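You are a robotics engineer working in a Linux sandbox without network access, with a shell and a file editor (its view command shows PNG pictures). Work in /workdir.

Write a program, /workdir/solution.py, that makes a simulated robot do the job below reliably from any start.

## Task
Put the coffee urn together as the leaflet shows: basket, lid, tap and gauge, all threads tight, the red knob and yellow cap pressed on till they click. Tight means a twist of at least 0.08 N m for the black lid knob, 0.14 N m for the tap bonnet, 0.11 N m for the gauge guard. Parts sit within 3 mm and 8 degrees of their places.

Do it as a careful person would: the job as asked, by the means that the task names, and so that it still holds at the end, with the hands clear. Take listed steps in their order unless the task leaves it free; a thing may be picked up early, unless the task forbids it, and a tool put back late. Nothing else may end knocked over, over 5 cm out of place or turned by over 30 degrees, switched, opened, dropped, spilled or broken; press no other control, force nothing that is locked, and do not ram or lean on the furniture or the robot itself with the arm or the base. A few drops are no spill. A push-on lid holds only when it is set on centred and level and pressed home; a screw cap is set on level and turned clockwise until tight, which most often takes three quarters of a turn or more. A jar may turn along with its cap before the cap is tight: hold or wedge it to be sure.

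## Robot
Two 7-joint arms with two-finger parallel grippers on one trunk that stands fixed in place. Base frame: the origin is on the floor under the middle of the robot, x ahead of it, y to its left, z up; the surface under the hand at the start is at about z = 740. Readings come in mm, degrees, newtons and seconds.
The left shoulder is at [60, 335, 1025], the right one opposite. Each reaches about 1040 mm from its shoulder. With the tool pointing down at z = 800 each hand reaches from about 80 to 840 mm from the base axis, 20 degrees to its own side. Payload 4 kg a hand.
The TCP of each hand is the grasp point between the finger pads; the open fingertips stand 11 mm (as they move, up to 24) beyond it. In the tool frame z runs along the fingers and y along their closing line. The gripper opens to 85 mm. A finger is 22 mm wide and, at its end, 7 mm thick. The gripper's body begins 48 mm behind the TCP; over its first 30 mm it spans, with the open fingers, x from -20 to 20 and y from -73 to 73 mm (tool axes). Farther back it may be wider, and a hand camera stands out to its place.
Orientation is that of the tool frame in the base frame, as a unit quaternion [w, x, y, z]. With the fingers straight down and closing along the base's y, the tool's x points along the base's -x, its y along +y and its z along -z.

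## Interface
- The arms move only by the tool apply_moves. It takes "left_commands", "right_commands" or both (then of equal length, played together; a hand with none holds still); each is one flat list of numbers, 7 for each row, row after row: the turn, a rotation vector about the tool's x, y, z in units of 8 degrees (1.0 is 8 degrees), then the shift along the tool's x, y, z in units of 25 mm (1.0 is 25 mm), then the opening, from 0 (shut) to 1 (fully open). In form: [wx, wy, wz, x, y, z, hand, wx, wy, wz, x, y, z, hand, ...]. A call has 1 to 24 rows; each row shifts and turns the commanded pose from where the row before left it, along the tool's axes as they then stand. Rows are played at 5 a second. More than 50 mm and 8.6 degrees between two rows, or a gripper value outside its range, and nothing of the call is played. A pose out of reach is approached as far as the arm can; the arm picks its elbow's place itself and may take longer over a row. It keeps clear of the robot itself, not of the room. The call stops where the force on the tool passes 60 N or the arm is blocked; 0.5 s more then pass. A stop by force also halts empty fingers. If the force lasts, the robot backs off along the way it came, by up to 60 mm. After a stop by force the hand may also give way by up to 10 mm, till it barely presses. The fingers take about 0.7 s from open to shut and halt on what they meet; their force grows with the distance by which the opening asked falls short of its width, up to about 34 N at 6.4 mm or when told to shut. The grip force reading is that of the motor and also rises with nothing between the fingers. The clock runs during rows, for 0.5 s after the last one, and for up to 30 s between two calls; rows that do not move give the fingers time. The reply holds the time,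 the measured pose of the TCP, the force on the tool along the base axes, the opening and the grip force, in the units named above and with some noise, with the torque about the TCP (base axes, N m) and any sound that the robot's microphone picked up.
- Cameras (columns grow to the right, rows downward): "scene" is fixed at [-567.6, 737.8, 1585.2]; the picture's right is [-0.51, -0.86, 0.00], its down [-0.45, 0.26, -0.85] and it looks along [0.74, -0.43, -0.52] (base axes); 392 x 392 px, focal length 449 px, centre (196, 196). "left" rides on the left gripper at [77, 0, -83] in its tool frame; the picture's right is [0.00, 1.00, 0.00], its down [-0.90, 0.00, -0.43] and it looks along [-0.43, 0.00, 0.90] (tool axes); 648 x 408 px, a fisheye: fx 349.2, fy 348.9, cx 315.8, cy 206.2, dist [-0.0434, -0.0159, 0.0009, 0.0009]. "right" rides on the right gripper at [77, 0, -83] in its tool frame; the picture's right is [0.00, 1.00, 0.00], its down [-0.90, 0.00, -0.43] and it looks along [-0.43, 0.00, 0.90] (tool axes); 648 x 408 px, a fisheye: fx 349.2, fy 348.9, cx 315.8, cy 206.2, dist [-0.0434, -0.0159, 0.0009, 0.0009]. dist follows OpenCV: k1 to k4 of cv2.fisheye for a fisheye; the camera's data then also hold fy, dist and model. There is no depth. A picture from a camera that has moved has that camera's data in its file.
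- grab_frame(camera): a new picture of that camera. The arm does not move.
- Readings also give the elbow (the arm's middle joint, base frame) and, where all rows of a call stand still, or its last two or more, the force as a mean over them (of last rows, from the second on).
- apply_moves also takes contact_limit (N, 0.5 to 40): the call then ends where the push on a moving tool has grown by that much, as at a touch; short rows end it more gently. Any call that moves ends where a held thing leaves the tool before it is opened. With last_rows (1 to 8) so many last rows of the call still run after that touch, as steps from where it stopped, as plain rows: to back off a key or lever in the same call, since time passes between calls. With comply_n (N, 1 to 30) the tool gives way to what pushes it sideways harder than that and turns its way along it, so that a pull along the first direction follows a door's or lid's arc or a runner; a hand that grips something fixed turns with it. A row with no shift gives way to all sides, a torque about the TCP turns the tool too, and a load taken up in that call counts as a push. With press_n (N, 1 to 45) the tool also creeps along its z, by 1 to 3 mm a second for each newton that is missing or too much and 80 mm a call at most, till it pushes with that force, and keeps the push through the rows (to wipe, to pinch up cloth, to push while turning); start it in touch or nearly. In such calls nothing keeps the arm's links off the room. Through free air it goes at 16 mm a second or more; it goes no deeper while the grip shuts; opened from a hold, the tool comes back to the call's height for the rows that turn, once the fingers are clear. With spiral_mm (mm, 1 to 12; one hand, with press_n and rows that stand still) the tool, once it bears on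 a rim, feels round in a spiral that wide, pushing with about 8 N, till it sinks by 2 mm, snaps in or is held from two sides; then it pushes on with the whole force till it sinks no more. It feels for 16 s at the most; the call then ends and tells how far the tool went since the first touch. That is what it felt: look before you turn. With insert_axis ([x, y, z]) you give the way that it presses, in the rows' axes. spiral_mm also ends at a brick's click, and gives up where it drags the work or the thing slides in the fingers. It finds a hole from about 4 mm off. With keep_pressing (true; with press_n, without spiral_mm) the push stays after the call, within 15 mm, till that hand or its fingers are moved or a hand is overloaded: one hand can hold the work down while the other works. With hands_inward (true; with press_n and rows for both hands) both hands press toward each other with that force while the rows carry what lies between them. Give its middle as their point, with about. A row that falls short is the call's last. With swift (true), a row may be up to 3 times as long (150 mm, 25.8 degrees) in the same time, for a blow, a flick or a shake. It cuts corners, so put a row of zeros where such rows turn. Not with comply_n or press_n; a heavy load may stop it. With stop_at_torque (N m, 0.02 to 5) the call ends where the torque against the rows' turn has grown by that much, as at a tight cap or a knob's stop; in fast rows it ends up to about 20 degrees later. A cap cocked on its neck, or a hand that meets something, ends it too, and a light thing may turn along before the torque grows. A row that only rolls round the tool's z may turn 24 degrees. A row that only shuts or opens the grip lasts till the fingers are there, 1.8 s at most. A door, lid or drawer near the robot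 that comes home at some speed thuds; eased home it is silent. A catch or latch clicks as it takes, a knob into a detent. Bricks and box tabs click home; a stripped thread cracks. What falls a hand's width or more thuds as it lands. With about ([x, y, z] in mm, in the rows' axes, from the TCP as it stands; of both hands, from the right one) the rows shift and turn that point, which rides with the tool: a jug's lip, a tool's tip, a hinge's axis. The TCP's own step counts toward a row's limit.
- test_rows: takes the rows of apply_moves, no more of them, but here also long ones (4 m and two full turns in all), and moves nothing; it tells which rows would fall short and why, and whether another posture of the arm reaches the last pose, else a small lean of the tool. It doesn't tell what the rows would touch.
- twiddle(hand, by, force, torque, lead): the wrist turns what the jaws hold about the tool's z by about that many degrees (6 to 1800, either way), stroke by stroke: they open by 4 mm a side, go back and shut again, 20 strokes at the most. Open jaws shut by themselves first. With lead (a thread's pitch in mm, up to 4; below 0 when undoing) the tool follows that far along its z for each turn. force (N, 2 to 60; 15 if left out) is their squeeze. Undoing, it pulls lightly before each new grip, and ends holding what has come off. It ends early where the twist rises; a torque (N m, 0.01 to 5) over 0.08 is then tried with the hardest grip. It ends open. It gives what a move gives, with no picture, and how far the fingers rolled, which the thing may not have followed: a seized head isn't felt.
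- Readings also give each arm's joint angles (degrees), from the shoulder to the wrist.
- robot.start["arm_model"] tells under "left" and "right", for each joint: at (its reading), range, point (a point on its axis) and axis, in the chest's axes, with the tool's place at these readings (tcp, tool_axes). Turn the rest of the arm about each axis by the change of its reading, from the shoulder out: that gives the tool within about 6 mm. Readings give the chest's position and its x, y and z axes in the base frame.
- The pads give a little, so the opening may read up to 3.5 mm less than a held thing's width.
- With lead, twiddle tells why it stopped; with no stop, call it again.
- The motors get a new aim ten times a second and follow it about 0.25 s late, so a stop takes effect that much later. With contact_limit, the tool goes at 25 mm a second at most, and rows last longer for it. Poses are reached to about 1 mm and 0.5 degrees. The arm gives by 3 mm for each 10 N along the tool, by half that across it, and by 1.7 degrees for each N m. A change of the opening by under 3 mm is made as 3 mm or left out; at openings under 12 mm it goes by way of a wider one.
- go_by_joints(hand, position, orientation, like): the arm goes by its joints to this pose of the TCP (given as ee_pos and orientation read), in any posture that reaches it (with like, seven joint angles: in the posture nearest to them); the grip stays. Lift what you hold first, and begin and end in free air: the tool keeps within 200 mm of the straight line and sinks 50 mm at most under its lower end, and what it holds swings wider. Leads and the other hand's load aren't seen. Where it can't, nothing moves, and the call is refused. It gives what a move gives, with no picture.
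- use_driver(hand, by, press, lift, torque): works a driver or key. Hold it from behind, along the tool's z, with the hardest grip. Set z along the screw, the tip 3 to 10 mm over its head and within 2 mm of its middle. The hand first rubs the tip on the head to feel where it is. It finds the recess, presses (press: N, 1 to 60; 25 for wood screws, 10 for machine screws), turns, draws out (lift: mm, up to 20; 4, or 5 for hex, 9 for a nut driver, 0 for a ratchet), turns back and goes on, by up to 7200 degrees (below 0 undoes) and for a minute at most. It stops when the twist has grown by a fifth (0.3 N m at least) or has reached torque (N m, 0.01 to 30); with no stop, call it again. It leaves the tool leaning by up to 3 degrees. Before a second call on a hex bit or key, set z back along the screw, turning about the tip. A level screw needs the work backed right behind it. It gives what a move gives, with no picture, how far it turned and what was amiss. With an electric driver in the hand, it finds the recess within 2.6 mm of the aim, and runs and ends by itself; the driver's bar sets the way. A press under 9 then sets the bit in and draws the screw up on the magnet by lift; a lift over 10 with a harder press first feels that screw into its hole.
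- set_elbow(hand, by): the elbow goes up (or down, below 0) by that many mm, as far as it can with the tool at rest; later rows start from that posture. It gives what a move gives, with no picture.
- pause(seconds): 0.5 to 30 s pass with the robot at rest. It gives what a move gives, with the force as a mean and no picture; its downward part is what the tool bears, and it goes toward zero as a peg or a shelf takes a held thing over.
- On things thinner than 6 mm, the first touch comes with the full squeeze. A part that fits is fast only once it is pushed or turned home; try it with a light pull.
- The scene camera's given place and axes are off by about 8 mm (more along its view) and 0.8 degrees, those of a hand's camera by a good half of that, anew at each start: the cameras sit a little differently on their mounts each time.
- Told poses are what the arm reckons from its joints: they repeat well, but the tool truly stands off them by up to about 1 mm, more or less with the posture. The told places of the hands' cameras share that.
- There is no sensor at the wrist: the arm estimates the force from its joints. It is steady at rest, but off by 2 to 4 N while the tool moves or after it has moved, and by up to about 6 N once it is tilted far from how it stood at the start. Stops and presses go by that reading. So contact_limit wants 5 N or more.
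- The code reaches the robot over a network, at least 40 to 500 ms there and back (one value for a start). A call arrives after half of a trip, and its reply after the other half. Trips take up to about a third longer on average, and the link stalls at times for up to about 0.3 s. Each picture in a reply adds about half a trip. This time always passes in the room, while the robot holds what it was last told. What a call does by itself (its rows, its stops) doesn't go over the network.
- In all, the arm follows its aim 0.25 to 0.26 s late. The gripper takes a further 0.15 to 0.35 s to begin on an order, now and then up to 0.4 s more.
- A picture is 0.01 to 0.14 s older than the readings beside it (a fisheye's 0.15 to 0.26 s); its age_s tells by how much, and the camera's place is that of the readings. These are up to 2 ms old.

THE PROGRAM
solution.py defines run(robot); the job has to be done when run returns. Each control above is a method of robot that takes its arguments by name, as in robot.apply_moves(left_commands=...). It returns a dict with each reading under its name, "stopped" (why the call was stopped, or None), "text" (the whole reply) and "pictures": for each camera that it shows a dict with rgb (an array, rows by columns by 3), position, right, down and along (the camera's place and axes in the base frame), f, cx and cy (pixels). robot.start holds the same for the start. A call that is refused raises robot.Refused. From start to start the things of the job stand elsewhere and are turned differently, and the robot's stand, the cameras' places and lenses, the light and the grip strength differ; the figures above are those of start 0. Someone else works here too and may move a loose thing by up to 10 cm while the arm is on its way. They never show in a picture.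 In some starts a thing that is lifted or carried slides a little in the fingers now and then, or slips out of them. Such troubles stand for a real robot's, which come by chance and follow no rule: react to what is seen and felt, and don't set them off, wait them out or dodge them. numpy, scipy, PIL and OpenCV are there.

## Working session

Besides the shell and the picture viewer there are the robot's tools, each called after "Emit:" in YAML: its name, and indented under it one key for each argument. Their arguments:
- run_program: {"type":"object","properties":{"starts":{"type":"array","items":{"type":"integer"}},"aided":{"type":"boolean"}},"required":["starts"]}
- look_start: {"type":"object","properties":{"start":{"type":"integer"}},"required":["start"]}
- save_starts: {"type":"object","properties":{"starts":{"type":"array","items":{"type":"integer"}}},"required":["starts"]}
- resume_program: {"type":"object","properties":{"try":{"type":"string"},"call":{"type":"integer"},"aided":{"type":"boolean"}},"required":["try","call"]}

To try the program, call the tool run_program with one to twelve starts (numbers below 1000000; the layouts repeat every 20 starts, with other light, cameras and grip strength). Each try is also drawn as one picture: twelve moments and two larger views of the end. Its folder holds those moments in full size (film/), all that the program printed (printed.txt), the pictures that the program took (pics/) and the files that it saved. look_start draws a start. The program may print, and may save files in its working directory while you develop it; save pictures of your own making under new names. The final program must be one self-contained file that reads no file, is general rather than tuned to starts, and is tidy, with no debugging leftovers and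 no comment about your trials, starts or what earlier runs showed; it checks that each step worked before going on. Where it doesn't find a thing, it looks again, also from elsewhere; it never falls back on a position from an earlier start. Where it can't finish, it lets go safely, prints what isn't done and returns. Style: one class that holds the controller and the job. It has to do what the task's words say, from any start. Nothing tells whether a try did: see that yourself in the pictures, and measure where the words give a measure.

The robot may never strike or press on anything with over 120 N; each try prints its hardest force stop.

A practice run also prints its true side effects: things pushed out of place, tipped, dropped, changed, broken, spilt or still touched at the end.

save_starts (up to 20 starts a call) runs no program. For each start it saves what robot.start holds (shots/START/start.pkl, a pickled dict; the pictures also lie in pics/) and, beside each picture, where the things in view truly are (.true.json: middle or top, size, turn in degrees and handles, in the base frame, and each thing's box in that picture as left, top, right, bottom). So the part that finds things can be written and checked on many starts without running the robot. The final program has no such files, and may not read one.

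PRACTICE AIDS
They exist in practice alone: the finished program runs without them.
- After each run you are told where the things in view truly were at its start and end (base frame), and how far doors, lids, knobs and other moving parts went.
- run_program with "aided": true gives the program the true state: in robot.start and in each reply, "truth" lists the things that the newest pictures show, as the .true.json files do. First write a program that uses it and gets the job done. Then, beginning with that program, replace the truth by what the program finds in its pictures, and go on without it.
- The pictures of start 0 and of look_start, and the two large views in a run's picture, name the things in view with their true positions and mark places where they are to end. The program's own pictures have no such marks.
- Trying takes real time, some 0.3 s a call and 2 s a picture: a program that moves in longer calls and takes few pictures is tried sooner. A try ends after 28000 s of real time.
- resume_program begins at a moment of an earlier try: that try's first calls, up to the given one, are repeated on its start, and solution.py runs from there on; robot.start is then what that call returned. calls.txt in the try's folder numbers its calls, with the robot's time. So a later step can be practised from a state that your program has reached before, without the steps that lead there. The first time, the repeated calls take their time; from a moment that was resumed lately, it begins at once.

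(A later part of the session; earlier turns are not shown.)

```bash
cd /workdir && ls && wc -l src/*.py dev/*.py solution.py && cat r.sh b.sh
```

```text
__pycache__
b.sh
dev
mk.sh
mont.py
pics
r.sh
runs
shots
show.sh
sol.py
solution.py
src
start0
tab.py
tmp
    90 src/p0_head.py
   136 src/p1_parts.py
   449 src/p2_vision.py
   212 src/p3_arm.py
   146 src/p4_find.py
   466 src/p5_job.py
     1 dev/_res.py
    37 dev/ba.py
    22 dev/bench.py
    14 dev/d1.py
    13 dev/d2.py
    17 dev/d3.py
    17 dev/data.py
    10 dev/e1.py
    10 dev/e10.py
    19 dev/e11.py
    15 dev/e12.py
    19 dev/e13.py
    17 dev/e14.py
    40 dev/e2.py
    36 dev/e3.py
    30 dev/e4.py
    31 dev/e5.py
    17 dev/e6.py
    23 dev/e7.py
     9 dev/e8.py
    29 dev/e9.py
     7 dev/ed.py
    37 dev/geo.py
    30 dev/hook.py
    59 dev/job.py
    19 dev/lay.py
    63 dev/lib.py
    58 dev/mech.py
    43 dev/off.py
    23 dev/pads.py
     5 dev/t1.py
    15 dev/t10.py
    16 dev/t11.py
     9 dev/t12.py
    12 dev/t13.py
     6 dev/t14.py
    10 dev/t2.py
    14 dev/t3.py
    19 dev/t4.py
     8 dev/t5.py
    17 dev/t6.py
     6 dev/t7.py
    15 dev/t8.py
    20 dev/t9.py
    17 dev/top.py
    70 dev/vis.py
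  1589 solution.py
  4112 total
#!/bin/bash
# r.sh [RUN STEPNO] [extra drivers]: build the dev job, optionally resuming from a checkpoint
cd /workdir
if [ -n "$2" ]; then d=$(ls -d runs/$1* | head -1); f=$d/ck_$(printf %02d $2).ck; echo "import json; RESUME=json.loads('''$(cat $f)''')" > dev/_res.py; echo "resume try=$(basename $d) call=$(python3 -c "import json;print(json.load(open('$f'))['call'])")"; shift 2; else echo "RESUME=None" > dev/_res.py; fi
./b.sh _res job "$@"
#!/bin/bash
cd /workdir; cat src/p*.py > sol.py
if [ -n "$1" ]; then f=""; for d in "$@"; do f="$f dev/$d.py"; done; cat sol.py dev/hook.py $f > solution.py; else cp sol.py solution.py; fi
python3 -m py_compile solution.py
```

```bash
cd /workdir && cat src/p0_head.py src/p1_parts.py
```

```text
"""Assembles the coffee urn as its leaflet shows.

Lengths are in mm, angles in degrees, forces in N. A heading is the direction, in the base frame, in
which a tool's x axis (the side of its camera) points.
"""
from dataclasses import dataclass
from types import SimpleNamespace

import cv2
import numpy as np
from scipy.optimize import least_squares, minimize
from scipy.spatial.transform import Rotation

HANDS = ("left", "right")
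UP = np.array([0.0, 0.0, 1.0])
TABLE = 740.0
TRAY = 745.0

SHOULDER = {"left": np.array([60.0, 335.0, 1025.0]), "right": np.array([60.0, -335.0, 1025.0])}
UPPER_ARM, FOREARM, WRIST = 420.8, 314.4, 309.5
SIDE = {"left": 1.0, "right": -1.0}
REACH = 720.0
FULL_OPENING = 85.0
CRUISE = 890.0

CAMERA_PLACE = np.array([76.8, 0.0, -82.5])
CAMERA_AXES = np.array([[0.0, -0.90259, -0.43051], [1.0, 0.0, 0.0], [0.0, -0.43051, 0.90259]])


class Setback(Exception):
    """Something did not go as planned; the step may be tried again."""


class Unfinished(Exception):
    """The job cannot go on."""


def vec(*values):
    return np.array(values, float)


def unit(v):
    return v / (np.linalg.norm(v, axis=-1, keepdims=True) + 1e-12)


def toward(angle):
    return vec(np.cos(np.radians(angle)), np.sin(np.radians(angle)), 0.0)


def bearing(v):
    return float(np.degrees(np.arctan2(v[1], v[0])))


def wrap(angle, period=360.0):
    return (angle + period / 2) % period - period / 2


def at_height(point, z):
    return vec(point[0], point[1], z)


def apart(a, b):
    return float(np.hypot(a[0] - b[0], a[1] - b[1]))


def turned(rotvec):
    return Rotation.from_rotvec(rotvec, degrees=True).as_matrix()


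def rotvec_of(matrix):
    return Rotation.from_matrix(matrix).as_rotvec(degrees=True)


def swing(a, b):
    """The shortest rotation that takes direction a to direction b, as a rotation vector."""
    axis = np.cross(a, b)
    return unit(axis) * np.degrees(np.arctan2(np.linalg.norm(axis), np.dot(a, b)))


def facing(heading, pitch=0.0):
    """Tool axes with the fingers down, pitched away from the camera's side."""
    x = toward(heading)
    return np.column_stack([x, np.cross(-UP, x), -UP]) @ turned([0.0, -pitch, 0.0])


def fingertip(opening):
    """How far the fingertips stand beyond the TCP."""
    return float(np.sqrt(57.5 ** 2 - (opening / 2 - 5.7) ** 2) - 33.4)


# -------------------------------------------------------------------- the parts

SECTION_SCALE = 4
# Hue, its spread and the least saturation of the plain colours.
HUES = {"red": (7, 11, 0.28), "orange": (26, 9, 0.31), "yellow": (51, 15, 0.31), "blue": (218, 18, 0.16)}


def circle(count):
    angle = np.linspace(0, 2 * np.pi, count, endpoint=False)
    return np.column_stack([np.cos(angle), np.sin(angle), 0 * angle])


@dataclass(eq=False)
class Shape:
    """A turned shape. Its profile is (radius, height) pairs up the outside, over the top and down the
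    inside; rings are the indices of those that show as edges."""
    name: str
    colour: str
    profile: list
    rings: tuple
    shown_from: float = -1.0
    reversible: bool = False

    def __post_init__(self):
        self.profile = profile = np.array(self.profile, float)
        self.radius, self.height = profile.max(0)
        self.spacing = self.radius / 12 + 0.6
        section = np.zeros((int(self.height * SECTION_SCALE) + 2, int(self.radius * SECTION_SCALE) + 2), np.uint8)
        cv2.fillPoly(section, [np.round(profile * SECTION_SCALE).astype(np.int32)], 1)
        self.section = cv2.erode(section, np.ones((3, 3), np.uint8)) > 0
        rings = [(circle(int(2 * np.pi * r / self.spacing) + 4), r, z) for r, z in profile[list(self.rings)]]
        self.ring_points = np.concatenate([c * r + UP * z for c, r, z in rings])
        self.ring_tangents = np.concatenate([np.cross(UP, c) for c, _, _ in rings])
        bands = [a + (b - a) * t for a, b in zip(profile, profile[1:]) for t in (0.3, 0.7)]
        self.skin = np.concatenate([circle(int(5 + 9 * r / self.radius)) * r + UP * z for r, z in bands])

    def lying(self):
        """The slope of the axis and the height of the middle when the shape lies on its side."""
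        slopes = np.radians(np.arange(-40, 40, 0.5))
        heights = (np.outer(np.cos(slopes), self.profile[:, 0])
                   - np.outer(np.sin(slopes), self.profile[:, 1] - self.height / 2)).max(1)
        return slopes[heights.argmin()], heights.min()

    def slices(self, foot, axis):
        """The middles and radii of some cuts across the shape."""
        outside = self.profile[:self.profile[:, 1].argmax() + 1]
        cuts = [a + (b - a) * t for a, b in zip(outside, outside[1:])
                for t in np.linspace(1, 0, int(abs(b[1] - a[1]) / 15) + 1, endpoint=False)]
        return [(foot + axis * z, r) for r, z in [outside[0], *cuts]]


PUMP = Shape("pump tube", "steel", [(0, 0), (25, 0), (25, 2), (5, 15), (5, 76), (10, 76), (10, 79), (5, 79), (5, 165),
                                    (3.3, 165), (3.3, 150), (0, 150)], (2, 6, 8, 9))
WIDE_SPRING = Shape("wide basket spring", "steel", [(7.7, 0), (9.5, 0), (9.5, 21.5), (7.7, 21.5), (7.7, 0)], (1, 2, 3),
                    reversible=True)
BASKET = Shape("coffee basket", "steel", [(6, 0), (58, 0), (58, 46), (60, 46), (60, 48), (57, 48), (57, 3), (8, 3),
                                          (8, 46), (6, 46)], (1, 4, 5, 6, 8, 9))
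FILTER = Shape("mesh filter", "mirror", [(10, 0), (54, 0), (54, 3), (50, 3), (13, 3), (13, 22), (10, 22)], (1, 2, 3, 4, 5, 6))
SPREADER = Shape("water spreader", "steel", [(6, 0), (61, 0), (61, 2.5), (11, 2.5), (11, 16), (6, 16)], (2, 3, 4, 5))
LID = Shape("urn lid", "steel", [(0, 0), (70, 0), (70, 9), (78, 9), (78, 11.5), (70, 13), (12, 22), (12, 31), (3, 31),
                                 (3, 43), (0, 43)], (4, 6, 7, 9))
KNOB = Shape("black lid knob", "black", [(0, 0), (10, 0), (10, 12), (17, 16), (17, 25), (14, 28), (0, 28)], (1, 3, 4))
CUP = Shape("seat cup", "orange", [(0, 0), (9.2, 0), (9.2, 18), (5.3, 18), (5.3, 6), (0, 6)], (1, 2, 3))
STEM = Shape("tap stem", "white", [(0, 0), (5, 0), (5, 12), (9, 12), (9, 15), (3, 15), (3, 62), (0, 62)], (3, 4, 6), 11)
NARROW_SPRING = Shape("narrow tap spring", "steel", [(5.2, 0), (6.8, 0), (6.8, 19.5), (5.2, 19.5), (5.2, 0)], (1, 2, 3),
                      reversible=True)
BONNET = Shape("tap bonnet", "black", [(14, 0), (17.5, 0), (17.5, 23), (4.5, 23), (4.5, 18), (14, 18)], (1, 2, 3))
RED_KNOB = Shape("red tap knob", "red", [(0, 0), (7, 0), (7, 14), (11, 19), (11, 28), (8.5, 31), (0, 31)], (1, 3, 4))
SEAL = Shape("gauge seal", "blue", [(3.2, 0), (7.2, 0), (7.2, 9), (3.2, 9)], (1, 2, 3), reversible=True)
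GLASS = Shape("gauge tube", "steel", [(5, 0), (7, 0), (7, 124), (5, 124)], (1, 2, 3), 14, reversible=True)
GUARD = Shape("gauge guard", "steel", [(11, 0), (14.6, 0), (14.6, 15.5), (9.8, 15.5), (10.2, 131), (8, 131), (8, 9), (11, 9)],
              (1, 2, 4, 5))
CAP = Shape("gauge cap", "yellow", [(0, 0), (12.5, 0), (12.5, 16), (10.5, 19), (0, 19)], (1, 2))
TAP = Shape("tap", "mirror", [(0, 0), (13.5, 0), (13.5, 45), (11.5, 45), (10, 43.5), (10, 13), (0, 13)], (1, 2, 3, 4))
SOCKET = Shape("gauge socket", "mirror", [(0, 0), (11.5, 0), (11.5, 30), (9.3, 30), (8, 28.7), (8, 13), (0, 13)], (1, 2, 3, 4))
URN = Shape("coffee urn body", "mirror", [(0, 0), (78, 0), (78, 30), (74, 30), (74, 212), (75.5, 212), (75.5, 215), (72.5, 215),
                                          (72.5, 50), (0, 50)], (1, 6, 7))
RIM = Shape("urn's rim", "mirror", [(72.5, 0), (75.5, 0), (75.5, 3), (72.5, 3)], (2, 3))
HANDLE_REACH, HANDLE_HEIGHT = 99.0, 918.0

# Where the urn's fixtures stand: distance from its axis, angle from the tap's side, height of the foot.
SITES = {URN: (0.0, 0.0, TABLE), TAP: (133.0, 0.0, 799.0), SOCKET: (116.0, -47.0, 799.0)}

# The parts of each hand, those that are easiest to tell apart first.
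PARTS = {"left": [FILTER, LID, BASKET, PUMP],
         "right": [SPREADER, CUP, RED_KNOB, CAP, SEAL, BONNET, KNOB, STEM, WIDE_SPRING, GLASS, GUARD, NARROW_SPRING]}
OFTEN_LYING = (GUARD, NARROW_SPRING)


@dataclass(eq=False)
class Step:
    """How one part is fitted. Heights are those of feet in the base frame, unless said otherwise."""
    part: Shape
    hand: str
    width: float            # where it is gripped
    tips: float             # height of the fingertips over its foot
    site: Shape             # the fixture that it belongs to
    guide: Shape            # what it goes into or over
    release: float          # where it is let go
    seat: float             # where it ends
    slack: float = 2.2      # how far above its release it may stop, being past all that it could catch on
    squeeze: float = 85.0   # by how much the opening asked falls short of the width
    pitch: float = 0.0
    twist: float = 0.0      # at which a screwed part is left, in N m
    clicks: bool = False


STEPS = [
    Step(PUMP, "left", 10, 115, URN, RIM, 786, 786, 8),
    Step(WIDE_SPRING, "right", 19, 8, URN, PUMP, 894, 865, 20, squeeze=3),
    Step(BASKET, "left", 16, 23, URN, PUMP, 887, 887, 20),
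    Step(FILTER, "left", 26, 8, URN, BASKET, 890, 890, 15),
    Step(SPREADER, "right", 22, 5, URN, BASKET, 935, 935, 8),
    Step(LID, "left", 24, 24, URN, RIM, 946, 946, 3),
    Step(KNOB, "right", 34, 12, URN, LID, 980, 977, 4.5, twist=0.18),
    Step(CUP, "right", 18, 11, TAP, TAP, 833, 812, 6, squeeze=5),
    Step(STEM, "right", 6, 40, TAP, TAP, 818, 818, 5),
    Step(NARROW_SPRING, "right", 13.5, 9, TAP, TAP, 835, 833, 5, squeeze=3.5),
    Step(BONNET, "right", 36, 8, TAP, TAP, 841, 835.5, twist=0.25),
    Step(RED_KNOB, "right", 22, 13, TAP, BONNET, 869, 867.5, 6, clicks=True),
    Step(SEAL, "right", 14.5, 4.5, SOCKET, SOCKET, 826.5, 812, squeeze=5.5, pitch=10),
    Step(GLASS, "right", 14, 95, SOCKET, SOCKET, 821, 821, 4, squeeze=6),
    Step(GUARD, "right", 20.5, 115, SOCKET, GLASS, 827, 821.5, twist=0.2),
    Step(CAP, "right", 25, 7, SOCKET, GUARD, 948, 946, clicks=True),
]
SEATS = {step.part: step.seat for step in STEPS} | {fixture: site[2] for fixture, site in SITES.items()} | {RIM: 952.0}

# The urn is worked on at this distance ahead, with its tap on this side: both arms reach all of it there.
WORK_DISTANCE = 497.0
WORK_SIDE = -30.0

THREAD_TURN = 1080.0
TIPPING = -55.0  # the pitch at which a part is taken that is to be tipped by a quarter turn
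ALL_ROUND = np.arange(-180.0, 180.0, 15.0)
```

```bash
cd /workdir && cat src/p2_vision.py
```

```text
# -------------------------------------------------------------------- cameras

def view_of(picture, place, opening, mount):
    """A hand camera's picture with the tool's pose and the maps that the searches read."""
    u, _, vt = np.linalg.svd(np.column_stack([picture[key] for key in ("right", "down", "along")]))
    axes = u @ vt @ CAMERA_AXES.T
    view = SimpleNamespace(
        place=(place + np.array(picture["position"]) - axes @ CAMERA_PLACE) / 2, axes=axes, opening=opening,
        focal=vec(picture["f"], picture["fy"]), middle=vec(picture["cx"], picture["cy"]) - 0.5,
        bend=np.array(picture["dist"]), maps={},
        image=cv2.GaussianBlur(np.asarray(picture["rgb"], np.float32), (0, 0), 0.7))
    mount_camera(view, mount)
    view.free = ~hand_mask(view)
    return view


def mount_camera(view, mount):
    """Places a view's camera; mount is its shift and turn, in the tool's axes, from where it is told."""
    view.eye = view.place + view.axes @ (CAMERA_PLACE + mount[:3])
    view.lens = view.axes @ turned(mount[3:]) @ CAMERA_AXES


def fisheye(view, angle):
    return angle * np.polyval([*view.bend[::-1], 1.0], angle * angle)


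def project(view, points):
    q = (points - view.eye) @ view.lens
    off = np.hypot(q[..., 0], q[..., 1]) + 1e-9
    angle = np.minimum(np.arctan2(off, q[..., 2]), 1.4)
    return q[..., :2] * (fisheye(view, angle) / off)[..., None] * view.focal + view.middle


def sight(view, pixels):
    m = (np.asarray(pixels, float) - view.middle) / view.focal
    off = np.linalg.norm(m, axis=-1, keepdims=True) + 1e-9
    angle = off.copy()
    for _ in range(8):
        angle *= off / fisheye(view, angle)
    return np.concatenate([m * np.sin(angle) / off, np.cos(angle)], -1) @ view.lens.T


def on_level(view, pixels, z):
    rays = sight(view, pixels)
    return view.eye + rays * (z - view.eye[2]) / np.minimum(rays[..., 2:], -0.05)


def at_pixels(image, pixels):
    """An image's values at pixels, zero outside it."""
    u, v = np.moveaxis(np.round(pixels).astype(int), -1, 0)
    within = (u >= 0) & (v >= 0) & (u < image.shape[1]) & (v < image.shape[0])
    values = image[np.where(within, v, 0), np.where(within, u, 0)]
    return values * within.reshape(within.shape + (1,) * (image.ndim - 2))


def fill_hull(mask, pixels):
    hull = cv2.convexHull(np.round(np.clip(pixels, -2000, 2000) * 8).astype(np.int32))
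    cv2.fillConvexPoly(mask, hull, 1, shift=3)


def hand_mask(view):
    """The pixels that show the fingers, or lie beyond the lens."""
    mask = np.zeros(view.image.shape[:2], np.uint8)
    tip, gap = fingertip(view.opening), view.opening / 2
    links = [(10, [(gap, tip), (gap + 8, tip), (gap + 15, tip - 10), (gap, tip - 38), (gap + 17, tip - 38)]),
             (14, [(gap + 2, tip - 36), (gap + 17, tip - 33), (gap + 2, tip - 55), (gap + 32, tip - 44),
                   (gap + 34, tip - 58)]),
             (20, [(gap + 2, tip - 46), (gap + 15, tip - 44), (6, -70), (20, -80)]),
             (14, [(gap + 22, tip - 47), (gap + 33, tip - 47), (72, -75), (30, -80)])]
    for half, section in links:
        corners = np.array([(x, y, z) for x in (-half, half) for y, z in section])
        corners = (corners[:, None] + corners[None]).reshape(-1, 3) / 2
        for side in (-1, 1):
            fill_hull(mask, project(view, view.place + (corners * [1, side, 1]) @ view.axes.T))
    rows, columns = np.indices(mask.shape)
    mask[np.hypot(columns - view.middle[0], rows - view.middle[1]) > 0.95 * view.focal[0]] = 1
    mask[[0, -1]] = mask[:, [0, -1]] = 1
    return cv2.dilate(mask, np.ones((5, 5), np.uint8)) > 0


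def edge_map(view):
    """For each pixel, the doubled angle of the edge through it, as a vector of length 1 at clear edges."""
    image = np.sqrt(view.image + 8)
    gx, gy = (cv2.Sobel(image, cv2.CV_32F, dx, 1 - dx, scale=1 / 8) for dx in (1, 0))
    strength = (gx * gx + gy * gy).sum(2)
    floor = 0.02 + 4 * np.median(strength[view.free])
    return np.dstack([(gx * gx - gy * gy).sum(2), 2 * (gx * gy).sum(2)]) / (strength + floor)[..., None]


def detail_map(view):
    """For each pixel, a vector of length 1 where there is fine detail, and of length 0 on a bare floor."""
    image = np.sqrt(view.image + 8)
    fine = cv2.GaussianBlur(((image - cv2.GaussianBlur(image, (0, 0), 1.2)) ** 2).sum(2), (0, 0), 1.2) ** 1.5
    return np.dstack([fine / (fine + (0.012 + 5 * np.median(fine[view.free]) ** (2 / 3)) ** 1.5), 0 * fine])


def blurred(view, kind, blur):
    """One of those two maps, blurred, and blank where the picture shows the hand."""
    if kind not in view.maps:
        view.maps[kind] = (kind(view) * view.free[..., None]).astype(np.float32)
    if (kind, blur) not in view.maps:
        view.maps[kind, blur] = cv2.GaussianBlur(view.maps[kind], (0, 0), blur)
    return view.maps[kind, blur]


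def ramp(values, low, high):
    return np.clip((values - low) / (high - low), 0, 1)


def colour_map(view, colour):
    """How well each pixel fits a colour, from 0 to 1."""
    if colour not in view.maps:
        hue, saturation, value = cv2.split(cv2.cvtColor(view.image / 255, cv2.COLOR_RGB2HSV))
        green = ramp(abs(wrap(hue - 135)), 65, 45) * ramp(saturation, 0.1, 0.22)
        if colour in HUES:
            middle, spread, least = HUES[colour]
            fit = ramp(abs(wrap(hue - middle)), spread + 6, spread) * ramp(saturation, least, least + 0.14)
        else:
            tray = np.median(np.append(saturation[green > 0.9], 0.3))
            plain = (1 - green * ramp(saturation / tray, 0.65, 0.9)) * ramp(saturation, 0.6, 0.4)
            light = value / np.percentile(value[view.free], 70)
            fit = {"green": green, "black": ramp(light, 0.8, 0.62), "white": plain * ramp(light, 0.5, 0.75),
                   "steel": 0.25 + 0.75 * cv2.dilate(plain * ramp(value, 0.08, 0.2), np.ones((3, 3))),
                   "mirror": np.ones_like(hue)}[colour]
        view.maps[colour] = (fit * view.free).astype(np.float32)
    return view.maps[colour]


def sample(image, pixels):
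    """An image's values between pixels, zero outside it."""
    values = cv2.remap(image, pixels.reshape(1, -1, 2).astype(np.float32), None, cv2.INTER_LINEAR)
    return values.reshape(pixels.shape[:-1] + image.shape[2:])


# -------------------------------------------------------------------- turned shapes in a picture

FAINT, CLEAR = 0.2, 0.33
SLIDES = np.eye(6)[:2]
SHIFTS = np.diag([1.0, 1.0, 2.0, 0.0, 0.0, 0.0])[:3]


def frame_about(axis, toward_eye):
    """Axes with z along a shape's axis and x toward the eye."""
    across = toward_eye - (toward_eye @ axis) * axis + vec(1e-6, 2e-6, 3e-6)
    x = unit(across - (across @ axis) * axis)
    return np.column_stack([x, np.cross(axis, x), axis])


def unhidden(shape, points, eye):
    """Which points the shape itself leaves in sight; all is in the shape's own axes."""
    steps = np.geomspace(0.8, 2 * shape.radius + shape.height, 40)[:, None, None]
    path = points + steps * unit(eye - points)
    cells = np.stack([np.hypot(path[..., 0], path[..., 1]), path[..., 2]], -1) * SECTION_SCALE
    covered = at_pixels(shape.section, cells).any(0)
    return ~covered & (points[:, 2] >= shape.shown_from)


def skin_of(shape, foot, axis, eye):
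    """Points of a turned shape's surface that are in sight, as offsets from its foot."""
    frame = frame_about(axis, eye - foot)
    return shape.skin[unhidden(shape, shape.skin, (eye - foot) @ frame)] @ frame.T


def edges_of(shape, foot, axis, eye):
    """Points on the edges that a turned shape shows, as offsets from its foot, and their directions."""
    frame = frame_about(axis, eye - foot)
    eye = (eye - foot) @ frame
    points, tangents = [shape.ring_points], [shape.ring_tangents]
    for (r0, z0), (r1, z1) in zip(shape.profile, shape.profile[1:]):
        if z1 - z0 > 2.5:
            cosine = (r0 + (eye[2] - z0) * (r1 - r0) / (z1 - z0)) / (eye[0] + 1e-6)
            if abs(cosine) < 0.97:
                count = int((z1 - z0) / shape.spacing * eye[0] / np.linalg.norm(eye)) + 1
                share = (np.arange(count)[:, None] + 0.5) / count
                for sine in vec(-1, 1) * np.sqrt(1 - cosine ** 2):
                    low, high = vec(r0 * cosine, r0 * sine, z0), vec(r1 * cosine, r1 * sine, z1)
                    points.append(low + share * (high - low))
                    tangents.append(unit(high - low) + 0 * share)
    points, tangents = np.concatenate(points), np.concatenate(tangents)
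    shown = unhidden(shape, points, eye)
    return points[shown] @ frame.T, tangents[shown] @ frame.T


def outline(view, shape, foot, axis):
    """The pixels round a shape's outline, in turn."""
    round_about = circle(30) @ frame_about(axis, view.eye - foot).T
    rings = project(view, foot + shape.profile[:, :1, None] * round_about + shape.profile[:, 1:, None] * axis)
    corner = rings.min((0, 1)) - 1
    rings = 2 * (rings - corner)
    mask = np.zeros(rings.max((0, 1)).astype(int)[::-1] + 3, np.uint8)
    for low, high in zip(rings, rings[1:]):
        fill_hull(mask, np.concatenate([low, high]))
    return max(cv2.findContours(mask, cv2.RETR_EXTERNAL, cv2.CHAIN_APPROX_NONE)[0], key=len)[:, 0] / 2 + corner


def hide(view, shape, foot, axis):
    """Leaves out of a view what a shape covers."""
    mask = cv2.fillPoly(np.zeros(view.free.shape, np.uint8), [np.round(outline(view, shape, foot, axis)).astype(np.int32)], 1)
    covered = cv2.dilate(mask, np.ones((5, 5), np.uint8)) > 0
    for image in (view.free, *view.maps.values()):
        image[covered] = 0


def doubled(normals):
    u, v = normals.T
    return np.column_stack([u * u - v * v, 2 * u * v])


def edge_cue(view, shape, foot, axis):
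    """A shape's edges as a cue: a map, layers of points (from the foot) at which it is read, the weights
    with which the layers add up, and the direction of the edge at each point."""
    points, tangents = edges_of(shape, foot, axis, view.eye)
    here, ahead = project(view, foot + np.stack([points, points + 0.2 * tangents]))
    normals = -doubled(unit(ahead - here))
    return edge_map, points[None], normals[None], normals


def outline_cue(view, shape, foot, axis):
    """Detail just inside a shape's outline and none just outside, as a cue."""
    pixels = outline(view, shape, foot, axis)
    normals = unit(np.roll(pixels, -4, 0) - np.roll(pixels, 4, 0))[::3, ::-1] * [-1, 1]
    layers = pixels[::3] + vec(0.5, 6.0)[:, None, None] * normals
    points = on_level(view, layers, middle_of(shape, foot, axis)[2]) - foot
    return detail_map, points, np.multiply.outer([1, -1], np.tile([1, 0], (len(normals), 1))), doubled(normals)


def cue_for(axis):
    """Edges place a standing shape best; a lying one shows too many lines of its own."""
    return edge_cue if abs(axis[2]) > 0.9 else outline_cue


def balanced(fits, normals):
    """The mean fit of a cue's points, with half the weight on those whose direction fits worst."""
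    main = unit(normals.sum(0))
    kinds = np.maximum(normals @ np.array([main, -main, [-main[1], main[0]], [main[1], -main[0]]]).T + 0.1, 0)
    return (fits.mean(-1) + (fits @ (kinds / (kinds.sum(0) + 1e-6))).min(-1)) / 2


def agreement(view, shape, foot, axis, blur=0.7, cue=edge_cue):
    """How well a picture bears a pose out (up to 1), and the share of the cue that it could show."""
    kind, points, weights, normals = cue(view, shape, foot, axis)
    pixels, skin = project(view, foot + points), project(view, foot + skin_of(shape, foot, axis, view.eye))
    seen, skin_seen = at_pixels(view.free, pixels).all(0), at_pixels(view.free, skin)
    if seen.sum() < 8 or not skin_seen.any():
        return 0.0, 0.0
    fit = balanced((sample(blurred(view, kind, blur), pixels) * weights).sum((0, 2))[seen], normals[seen])
    return float(fit * sample(colour_map(view, shape.colour), skin)[skin_seen].mean()), float(seen.mean())


def refine(views, shape, foot, axis, freedom, blurs=(2.0, 0.7)):
    """Moves a pose, by the rows of freedom (a shift and a turn about the middle), to where it fits best."""
    freedom = np.array(freedom, float)
    for blur in blurs:
        half = axis * shape.height / 2
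        cues = [(view, *cue_for(axis)(view, shape, foot, axis)) for view in views]

        def misfit(amounts):
            change = amounts @ freedom
            turn = turned(change[3:]).T
            total = 0.0
            for view, kind, points, weights, normals in cues:
                pixels = project(view, foot + half + change[:3] + (points - half) @ turn)
                total -= (sample(blurred(view, kind, blur), pixels) * weights).sum() / len(normals)
            return total

        simplex = np.vstack([np.zeros(len(freedom)), np.eye(len(freedom)) * blur])
        change = minimize(misfit, simplex[0], method="Nelder-Mead",
                          options={"initial_simplex": simplex, "xatol": 0.04 * blur, "fatol": 1.0}).x @ freedom
        axis = turned(change[3:]) @ axis
        foot = foot + half + change[:3] - axis * shape.height / 2
    return foot, axis


def scan(view, shape, level, axes, wanted, count):
    """The likeliest poses of a shape whose middle is on a level, with one of the axes, where wanted(places)."""
    scale = view.focal[0] / max(view.eye[2] - level, 60.0)
    stride = int(np.clip(round(scale * shape.radius / 9), 1 if len(axes) == 1 else 2, 4))
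    pad, tile, cue = 200, 54 if len(axes) == 1 else 108, cue_for(axes[0])
    image = blurred(view, edge_map if cue is edge_cue else detail_map, max(0.7 * stride, 1.0))
    image, colours = np.pad(image.view(np.complex64)[..., 0], pad), np.pad(colour_map(view, shape.colour), pad)
    found = []
    for top, left in np.ndindex(-(-view.free.shape[0] // tile), -(-view.free.shape[1] // tile)):
        grid = np.mgrid[left * tile:(left + 1) * tile:stride, top * tile:(top + 1) * tile:stride].T
        places = on_level(view, grid, level)
        keep = wanted(places) & at_pixels(view.free, grid)
        if not keep.any():
            continue
        rows, columns = np.nonzero(keep)
        row, column = int(rows.mean()), int(columns.mean())

        def values(source, offsets):
            """A map at offsets from each kept place, reckoned along one row and one column of the tile."""
            across, down = (project(view, line[:, None] + offsets) for line in (places[row], places[:, column]))
            across, down = (np.round(p).astype(int) @ [1, source.shape[1]] for p in (across + pad, down - down[row]))
            return source.take(across[columns] + down[rows], mode="clip")

        best = []
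        for axis in axes:
            half = axis * shape.height / 2
            foot = places[row, column] - half
            _, points, weights, normals = cue(view, shape, foot, axis)
            pick = np.linspace(0, len(normals) - 1, 70).astype(int)
            fits = sum((values(image, layer[pick] - half) * (weight[pick] @ [1, -1j]).astype(np.complex64)).real
                       for layer, weight in zip(points, weights))
            skin = skin_of(shape, foot, axis, view.eye)
            score = balanced(fits, normals[pick]) * values(colours, skin[::len(skin) // 16 + 1] - half).mean(1)
            best.append((score.max(), places[keep][score.argmax()] - half, axis))
        found += sorted(best, key=lambda entry: -entry[0])[:2]
    return [entry[1:] for entry in sorted(found, key=lambda entry: -entry[0])[:count]]


def support(views, shape, foot, axis):
    """How well the pictures together bear out that a loose part has a pose."""
    scores, shares = np.array([agreement(view, shape, foot, axis, cue=cue)
                               for view in views for cue in (edge_cue, outline_cue)]).T
    return float(scores @ shares ** 2 / max((shares ** 2).sum(), 1.6))


def floor_at(views, shape, foot, axis):
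    """The height of what a thing stands on: the green tray or the table."""
    green = []
    for view in views:
        pixels = project(view, foot + outline_cue(view, shape, foot, axis)[1][1])
        places = on_level(view, pixels, TRAY)
        beside = np.any([near(middle, radius + 25)(places) for middle, radius in shape.slices(foot, axis)], 0)
        green += list(sample(colour_map(view, "green"), pixels)[beside & at_pixels(view.free, pixels)])
    return TRAY if sum(green) > 0.35 * len(green) else TABLE


def roughness(view, points):
    """How much detail shows at points: near 0 on a bare floor, 1 where they are not in the picture."""
    pixels = project(view, points)
    return np.where(at_pixels(view.free, pixels), ramp(at_pixels(blurred(view, detail_map, 0.7), pixels)[..., 0], 0.2, 0.9), 1)


def freedom_of(axis):
    """The ways in which a thing may be shifted on its floor."""
    if abs(axis[2]) > 0.9:
        return SLIDES
    return [[*(2 * unit(at_height(axis, 0))), 0, 0, 0], [*unit(np.cross(UP, axis)), 0, 0, 0], [0, 0, 0, 0, 0, 1.5]]


def search(views, shape, wanted, toppled, count=3):
    """Poses of a loose part as (support, foot, axis), the best first."""
    attitudes = [([UP], shape.height / 2, 1.0)]
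    if toppled and shape.radius < 30:
        slope, height = shape.lying()
        turns = circle(max(int(shape.height / 2), 18))
        attitudes.append((turns * np.cos(slope) + UP * np.sin(slope), height, 1.0))
        if not shape.reversible:
            attitudes.append(([-UP], shape.height / 2, 0.85))
    found = []
    for axes, height, weight in attitudes:
        for view in views:
            poses = scan(view, shape, TRAY - 2 + height, axes, wanted, count)
            if len(axes) > 1:
                poses += [(foot + axis * shape.height * [1, 1, 0], axis * [-1, -1, 1]) for foot, axis in poses[:2]]
            for foot, axis in poses:
                middle = foot + axis * shape.height / 2
                middle = on_level(view, project(view, middle), floor_at([view], shape, foot, axis) + height)
                showing = [v for v in views if v is view or at_pixels(v.free, project(v, middle[None]))[0]]
                pose = refine(showing, shape, middle - axis * shape.height / 2, axis, freedom_of(axis))
                found.append((weight * support(showing, shape, *pose), *pose))
    best = []
    for entry in sorted(found, key=lambda entry: -entry[0]):
        if all(apart(middle_of(shape, *entry[1:]), middle_of(shape, *other[1:])) > 12 for other in best):
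            best.append(entry)
    return best


def confirm(views, shape, foot, axis):
    """How well two pictures both bear out a pose, at the height that they give it, as (support, foot, axis)."""
    free = refine(views, shape, foot, axis, [*freedom_of(axis), SHIFTS[2]], (3.0, 1.5, 0.7))
    rise = free[0][2] - foot[2]
    pose = free if 3.5 < rise < 15 or (rise < -3.5 and foot[2] > TABLE + 4) else refine(views, shape, foot, axis, freedom_of(axis))
    low, high = sorted(support([view], shape, *pose) for view in views)
    return min((low + high) / 2, 1.5 * low), *pose


def middle_of(shape, foot, axis):
    return foot + axis * shape.height / 2


def mount_from(views, mark, foot):
    """How a camera sits on its hand, from views of a flat part that stands near foot, at that height."""
    mount, face = np.zeros(6), UP * mark.profile[2, 1]
    for first in (True, False):
        pixels = []
        for view in views:
            mount_camera(view, mount)
            guesses = first and scan(view, mark, foot[2] + mark.height / 2, [UP], near(foot, 45), 1)
            seen, _ = refine([view], mark, guesses[0][0] if guesses else foot, UP, SHIFTS, (3.0, 1.5, 0.7))
            pixels.append(project(view, seen + face))

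        def misfit(unknowns):
            for view in views:
                mount_camera(view, unknowns[:6])
            point = at_height(unknowns[6:], foot[2]) + face
            return np.concatenate([*(project(view, point) - pixel for view, pixel in zip(views, pixels)),
                                   unknowns[:6] * [0.02, 0.02, 0.02, 0.2, 0.2, 0.2]])

        fit = least_squares(misfit, [*mount, *foot[:2]], loss="soft_l1", f_scale=0.3)
        mount, foot = fit.x[:6], at_height(fit.x[6:], foot[2])
    print('calib', mount, foot, abs(fit.fun[:-6]).round(2))  # DEV
    return mount, np.percentile(abs(fit.fun[:-6]), 75)


def near(place, distance):
    return lambda places: np.linalg.norm((places - place)[..., :2], axis=-1) < distance


def locate(view, shape, guess, distance):
    """The likeliest foot of an upright shape on the level of a guess and near it, as (support, foot)."""
    starts = scan(view, shape, guess[2] + shape.height / 2, [UP], near(guess, distance), 3)
    feet = [refine([view], shape, foot, UP, SLIDES, (2.5, 0.7))[0] for foot, _ in [(guess, UP), *starts]]
    scored = [(agreement(view, shape, foot, UP)[0], foot) for foot in feet]
    return max(scored, key=lambda entry: entry[0] - 0.1 * apart(entry[1], guess) / distance)


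def handle_side(view, urn):
    """The direction, up to a half turn, in which the urn's black handles stand out."""
    shade = np.log(view.image.mean(2) + 10)

    def contrast(side):
        gains = []
        for turn in (0, 180):
            middle, along = at_height(urn + HANDLE_REACH * toward(side + turn), HANDLE_HEIGHT), toward(side + turn + 90)
            bar = middle + np.outer(np.arange(-27, 28, 3), along)
            on, beside = project(view, bar), project(view, bar + 9 * toward(side + turn))
            seen = at_pixels(view.free, on) & at_pixels(view.free, beside)
            gains.append(np.clip(sample(shade, beside) - sample(shade, on), -0.6, 0.6) * seen)
        return np.mean(gains)

    return max(np.arange(0.0, 180.0, 1.0), key=contrast)


def fixtures_in(view, urn, side):
    """How well a picture shows the tap and the socket about a side of the urn, and at which side it does best."""
    def score(angle):
        return np.mean([agreement(view, fixture, fixture_foot(fixture, urn, angle), UP, 1.2)[0] for fixture in (TAP, SOCKET)])

    return max((score(angle), wrap(angle)) for angle in side + np.arange(-8, 8.1, 0.5))


def fixture_foot(fixture, urn, tap_side):
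    reach, turn, z = SITES[fixture]
    return at_height(urn + reach * toward(tap_side + turn), z)
```

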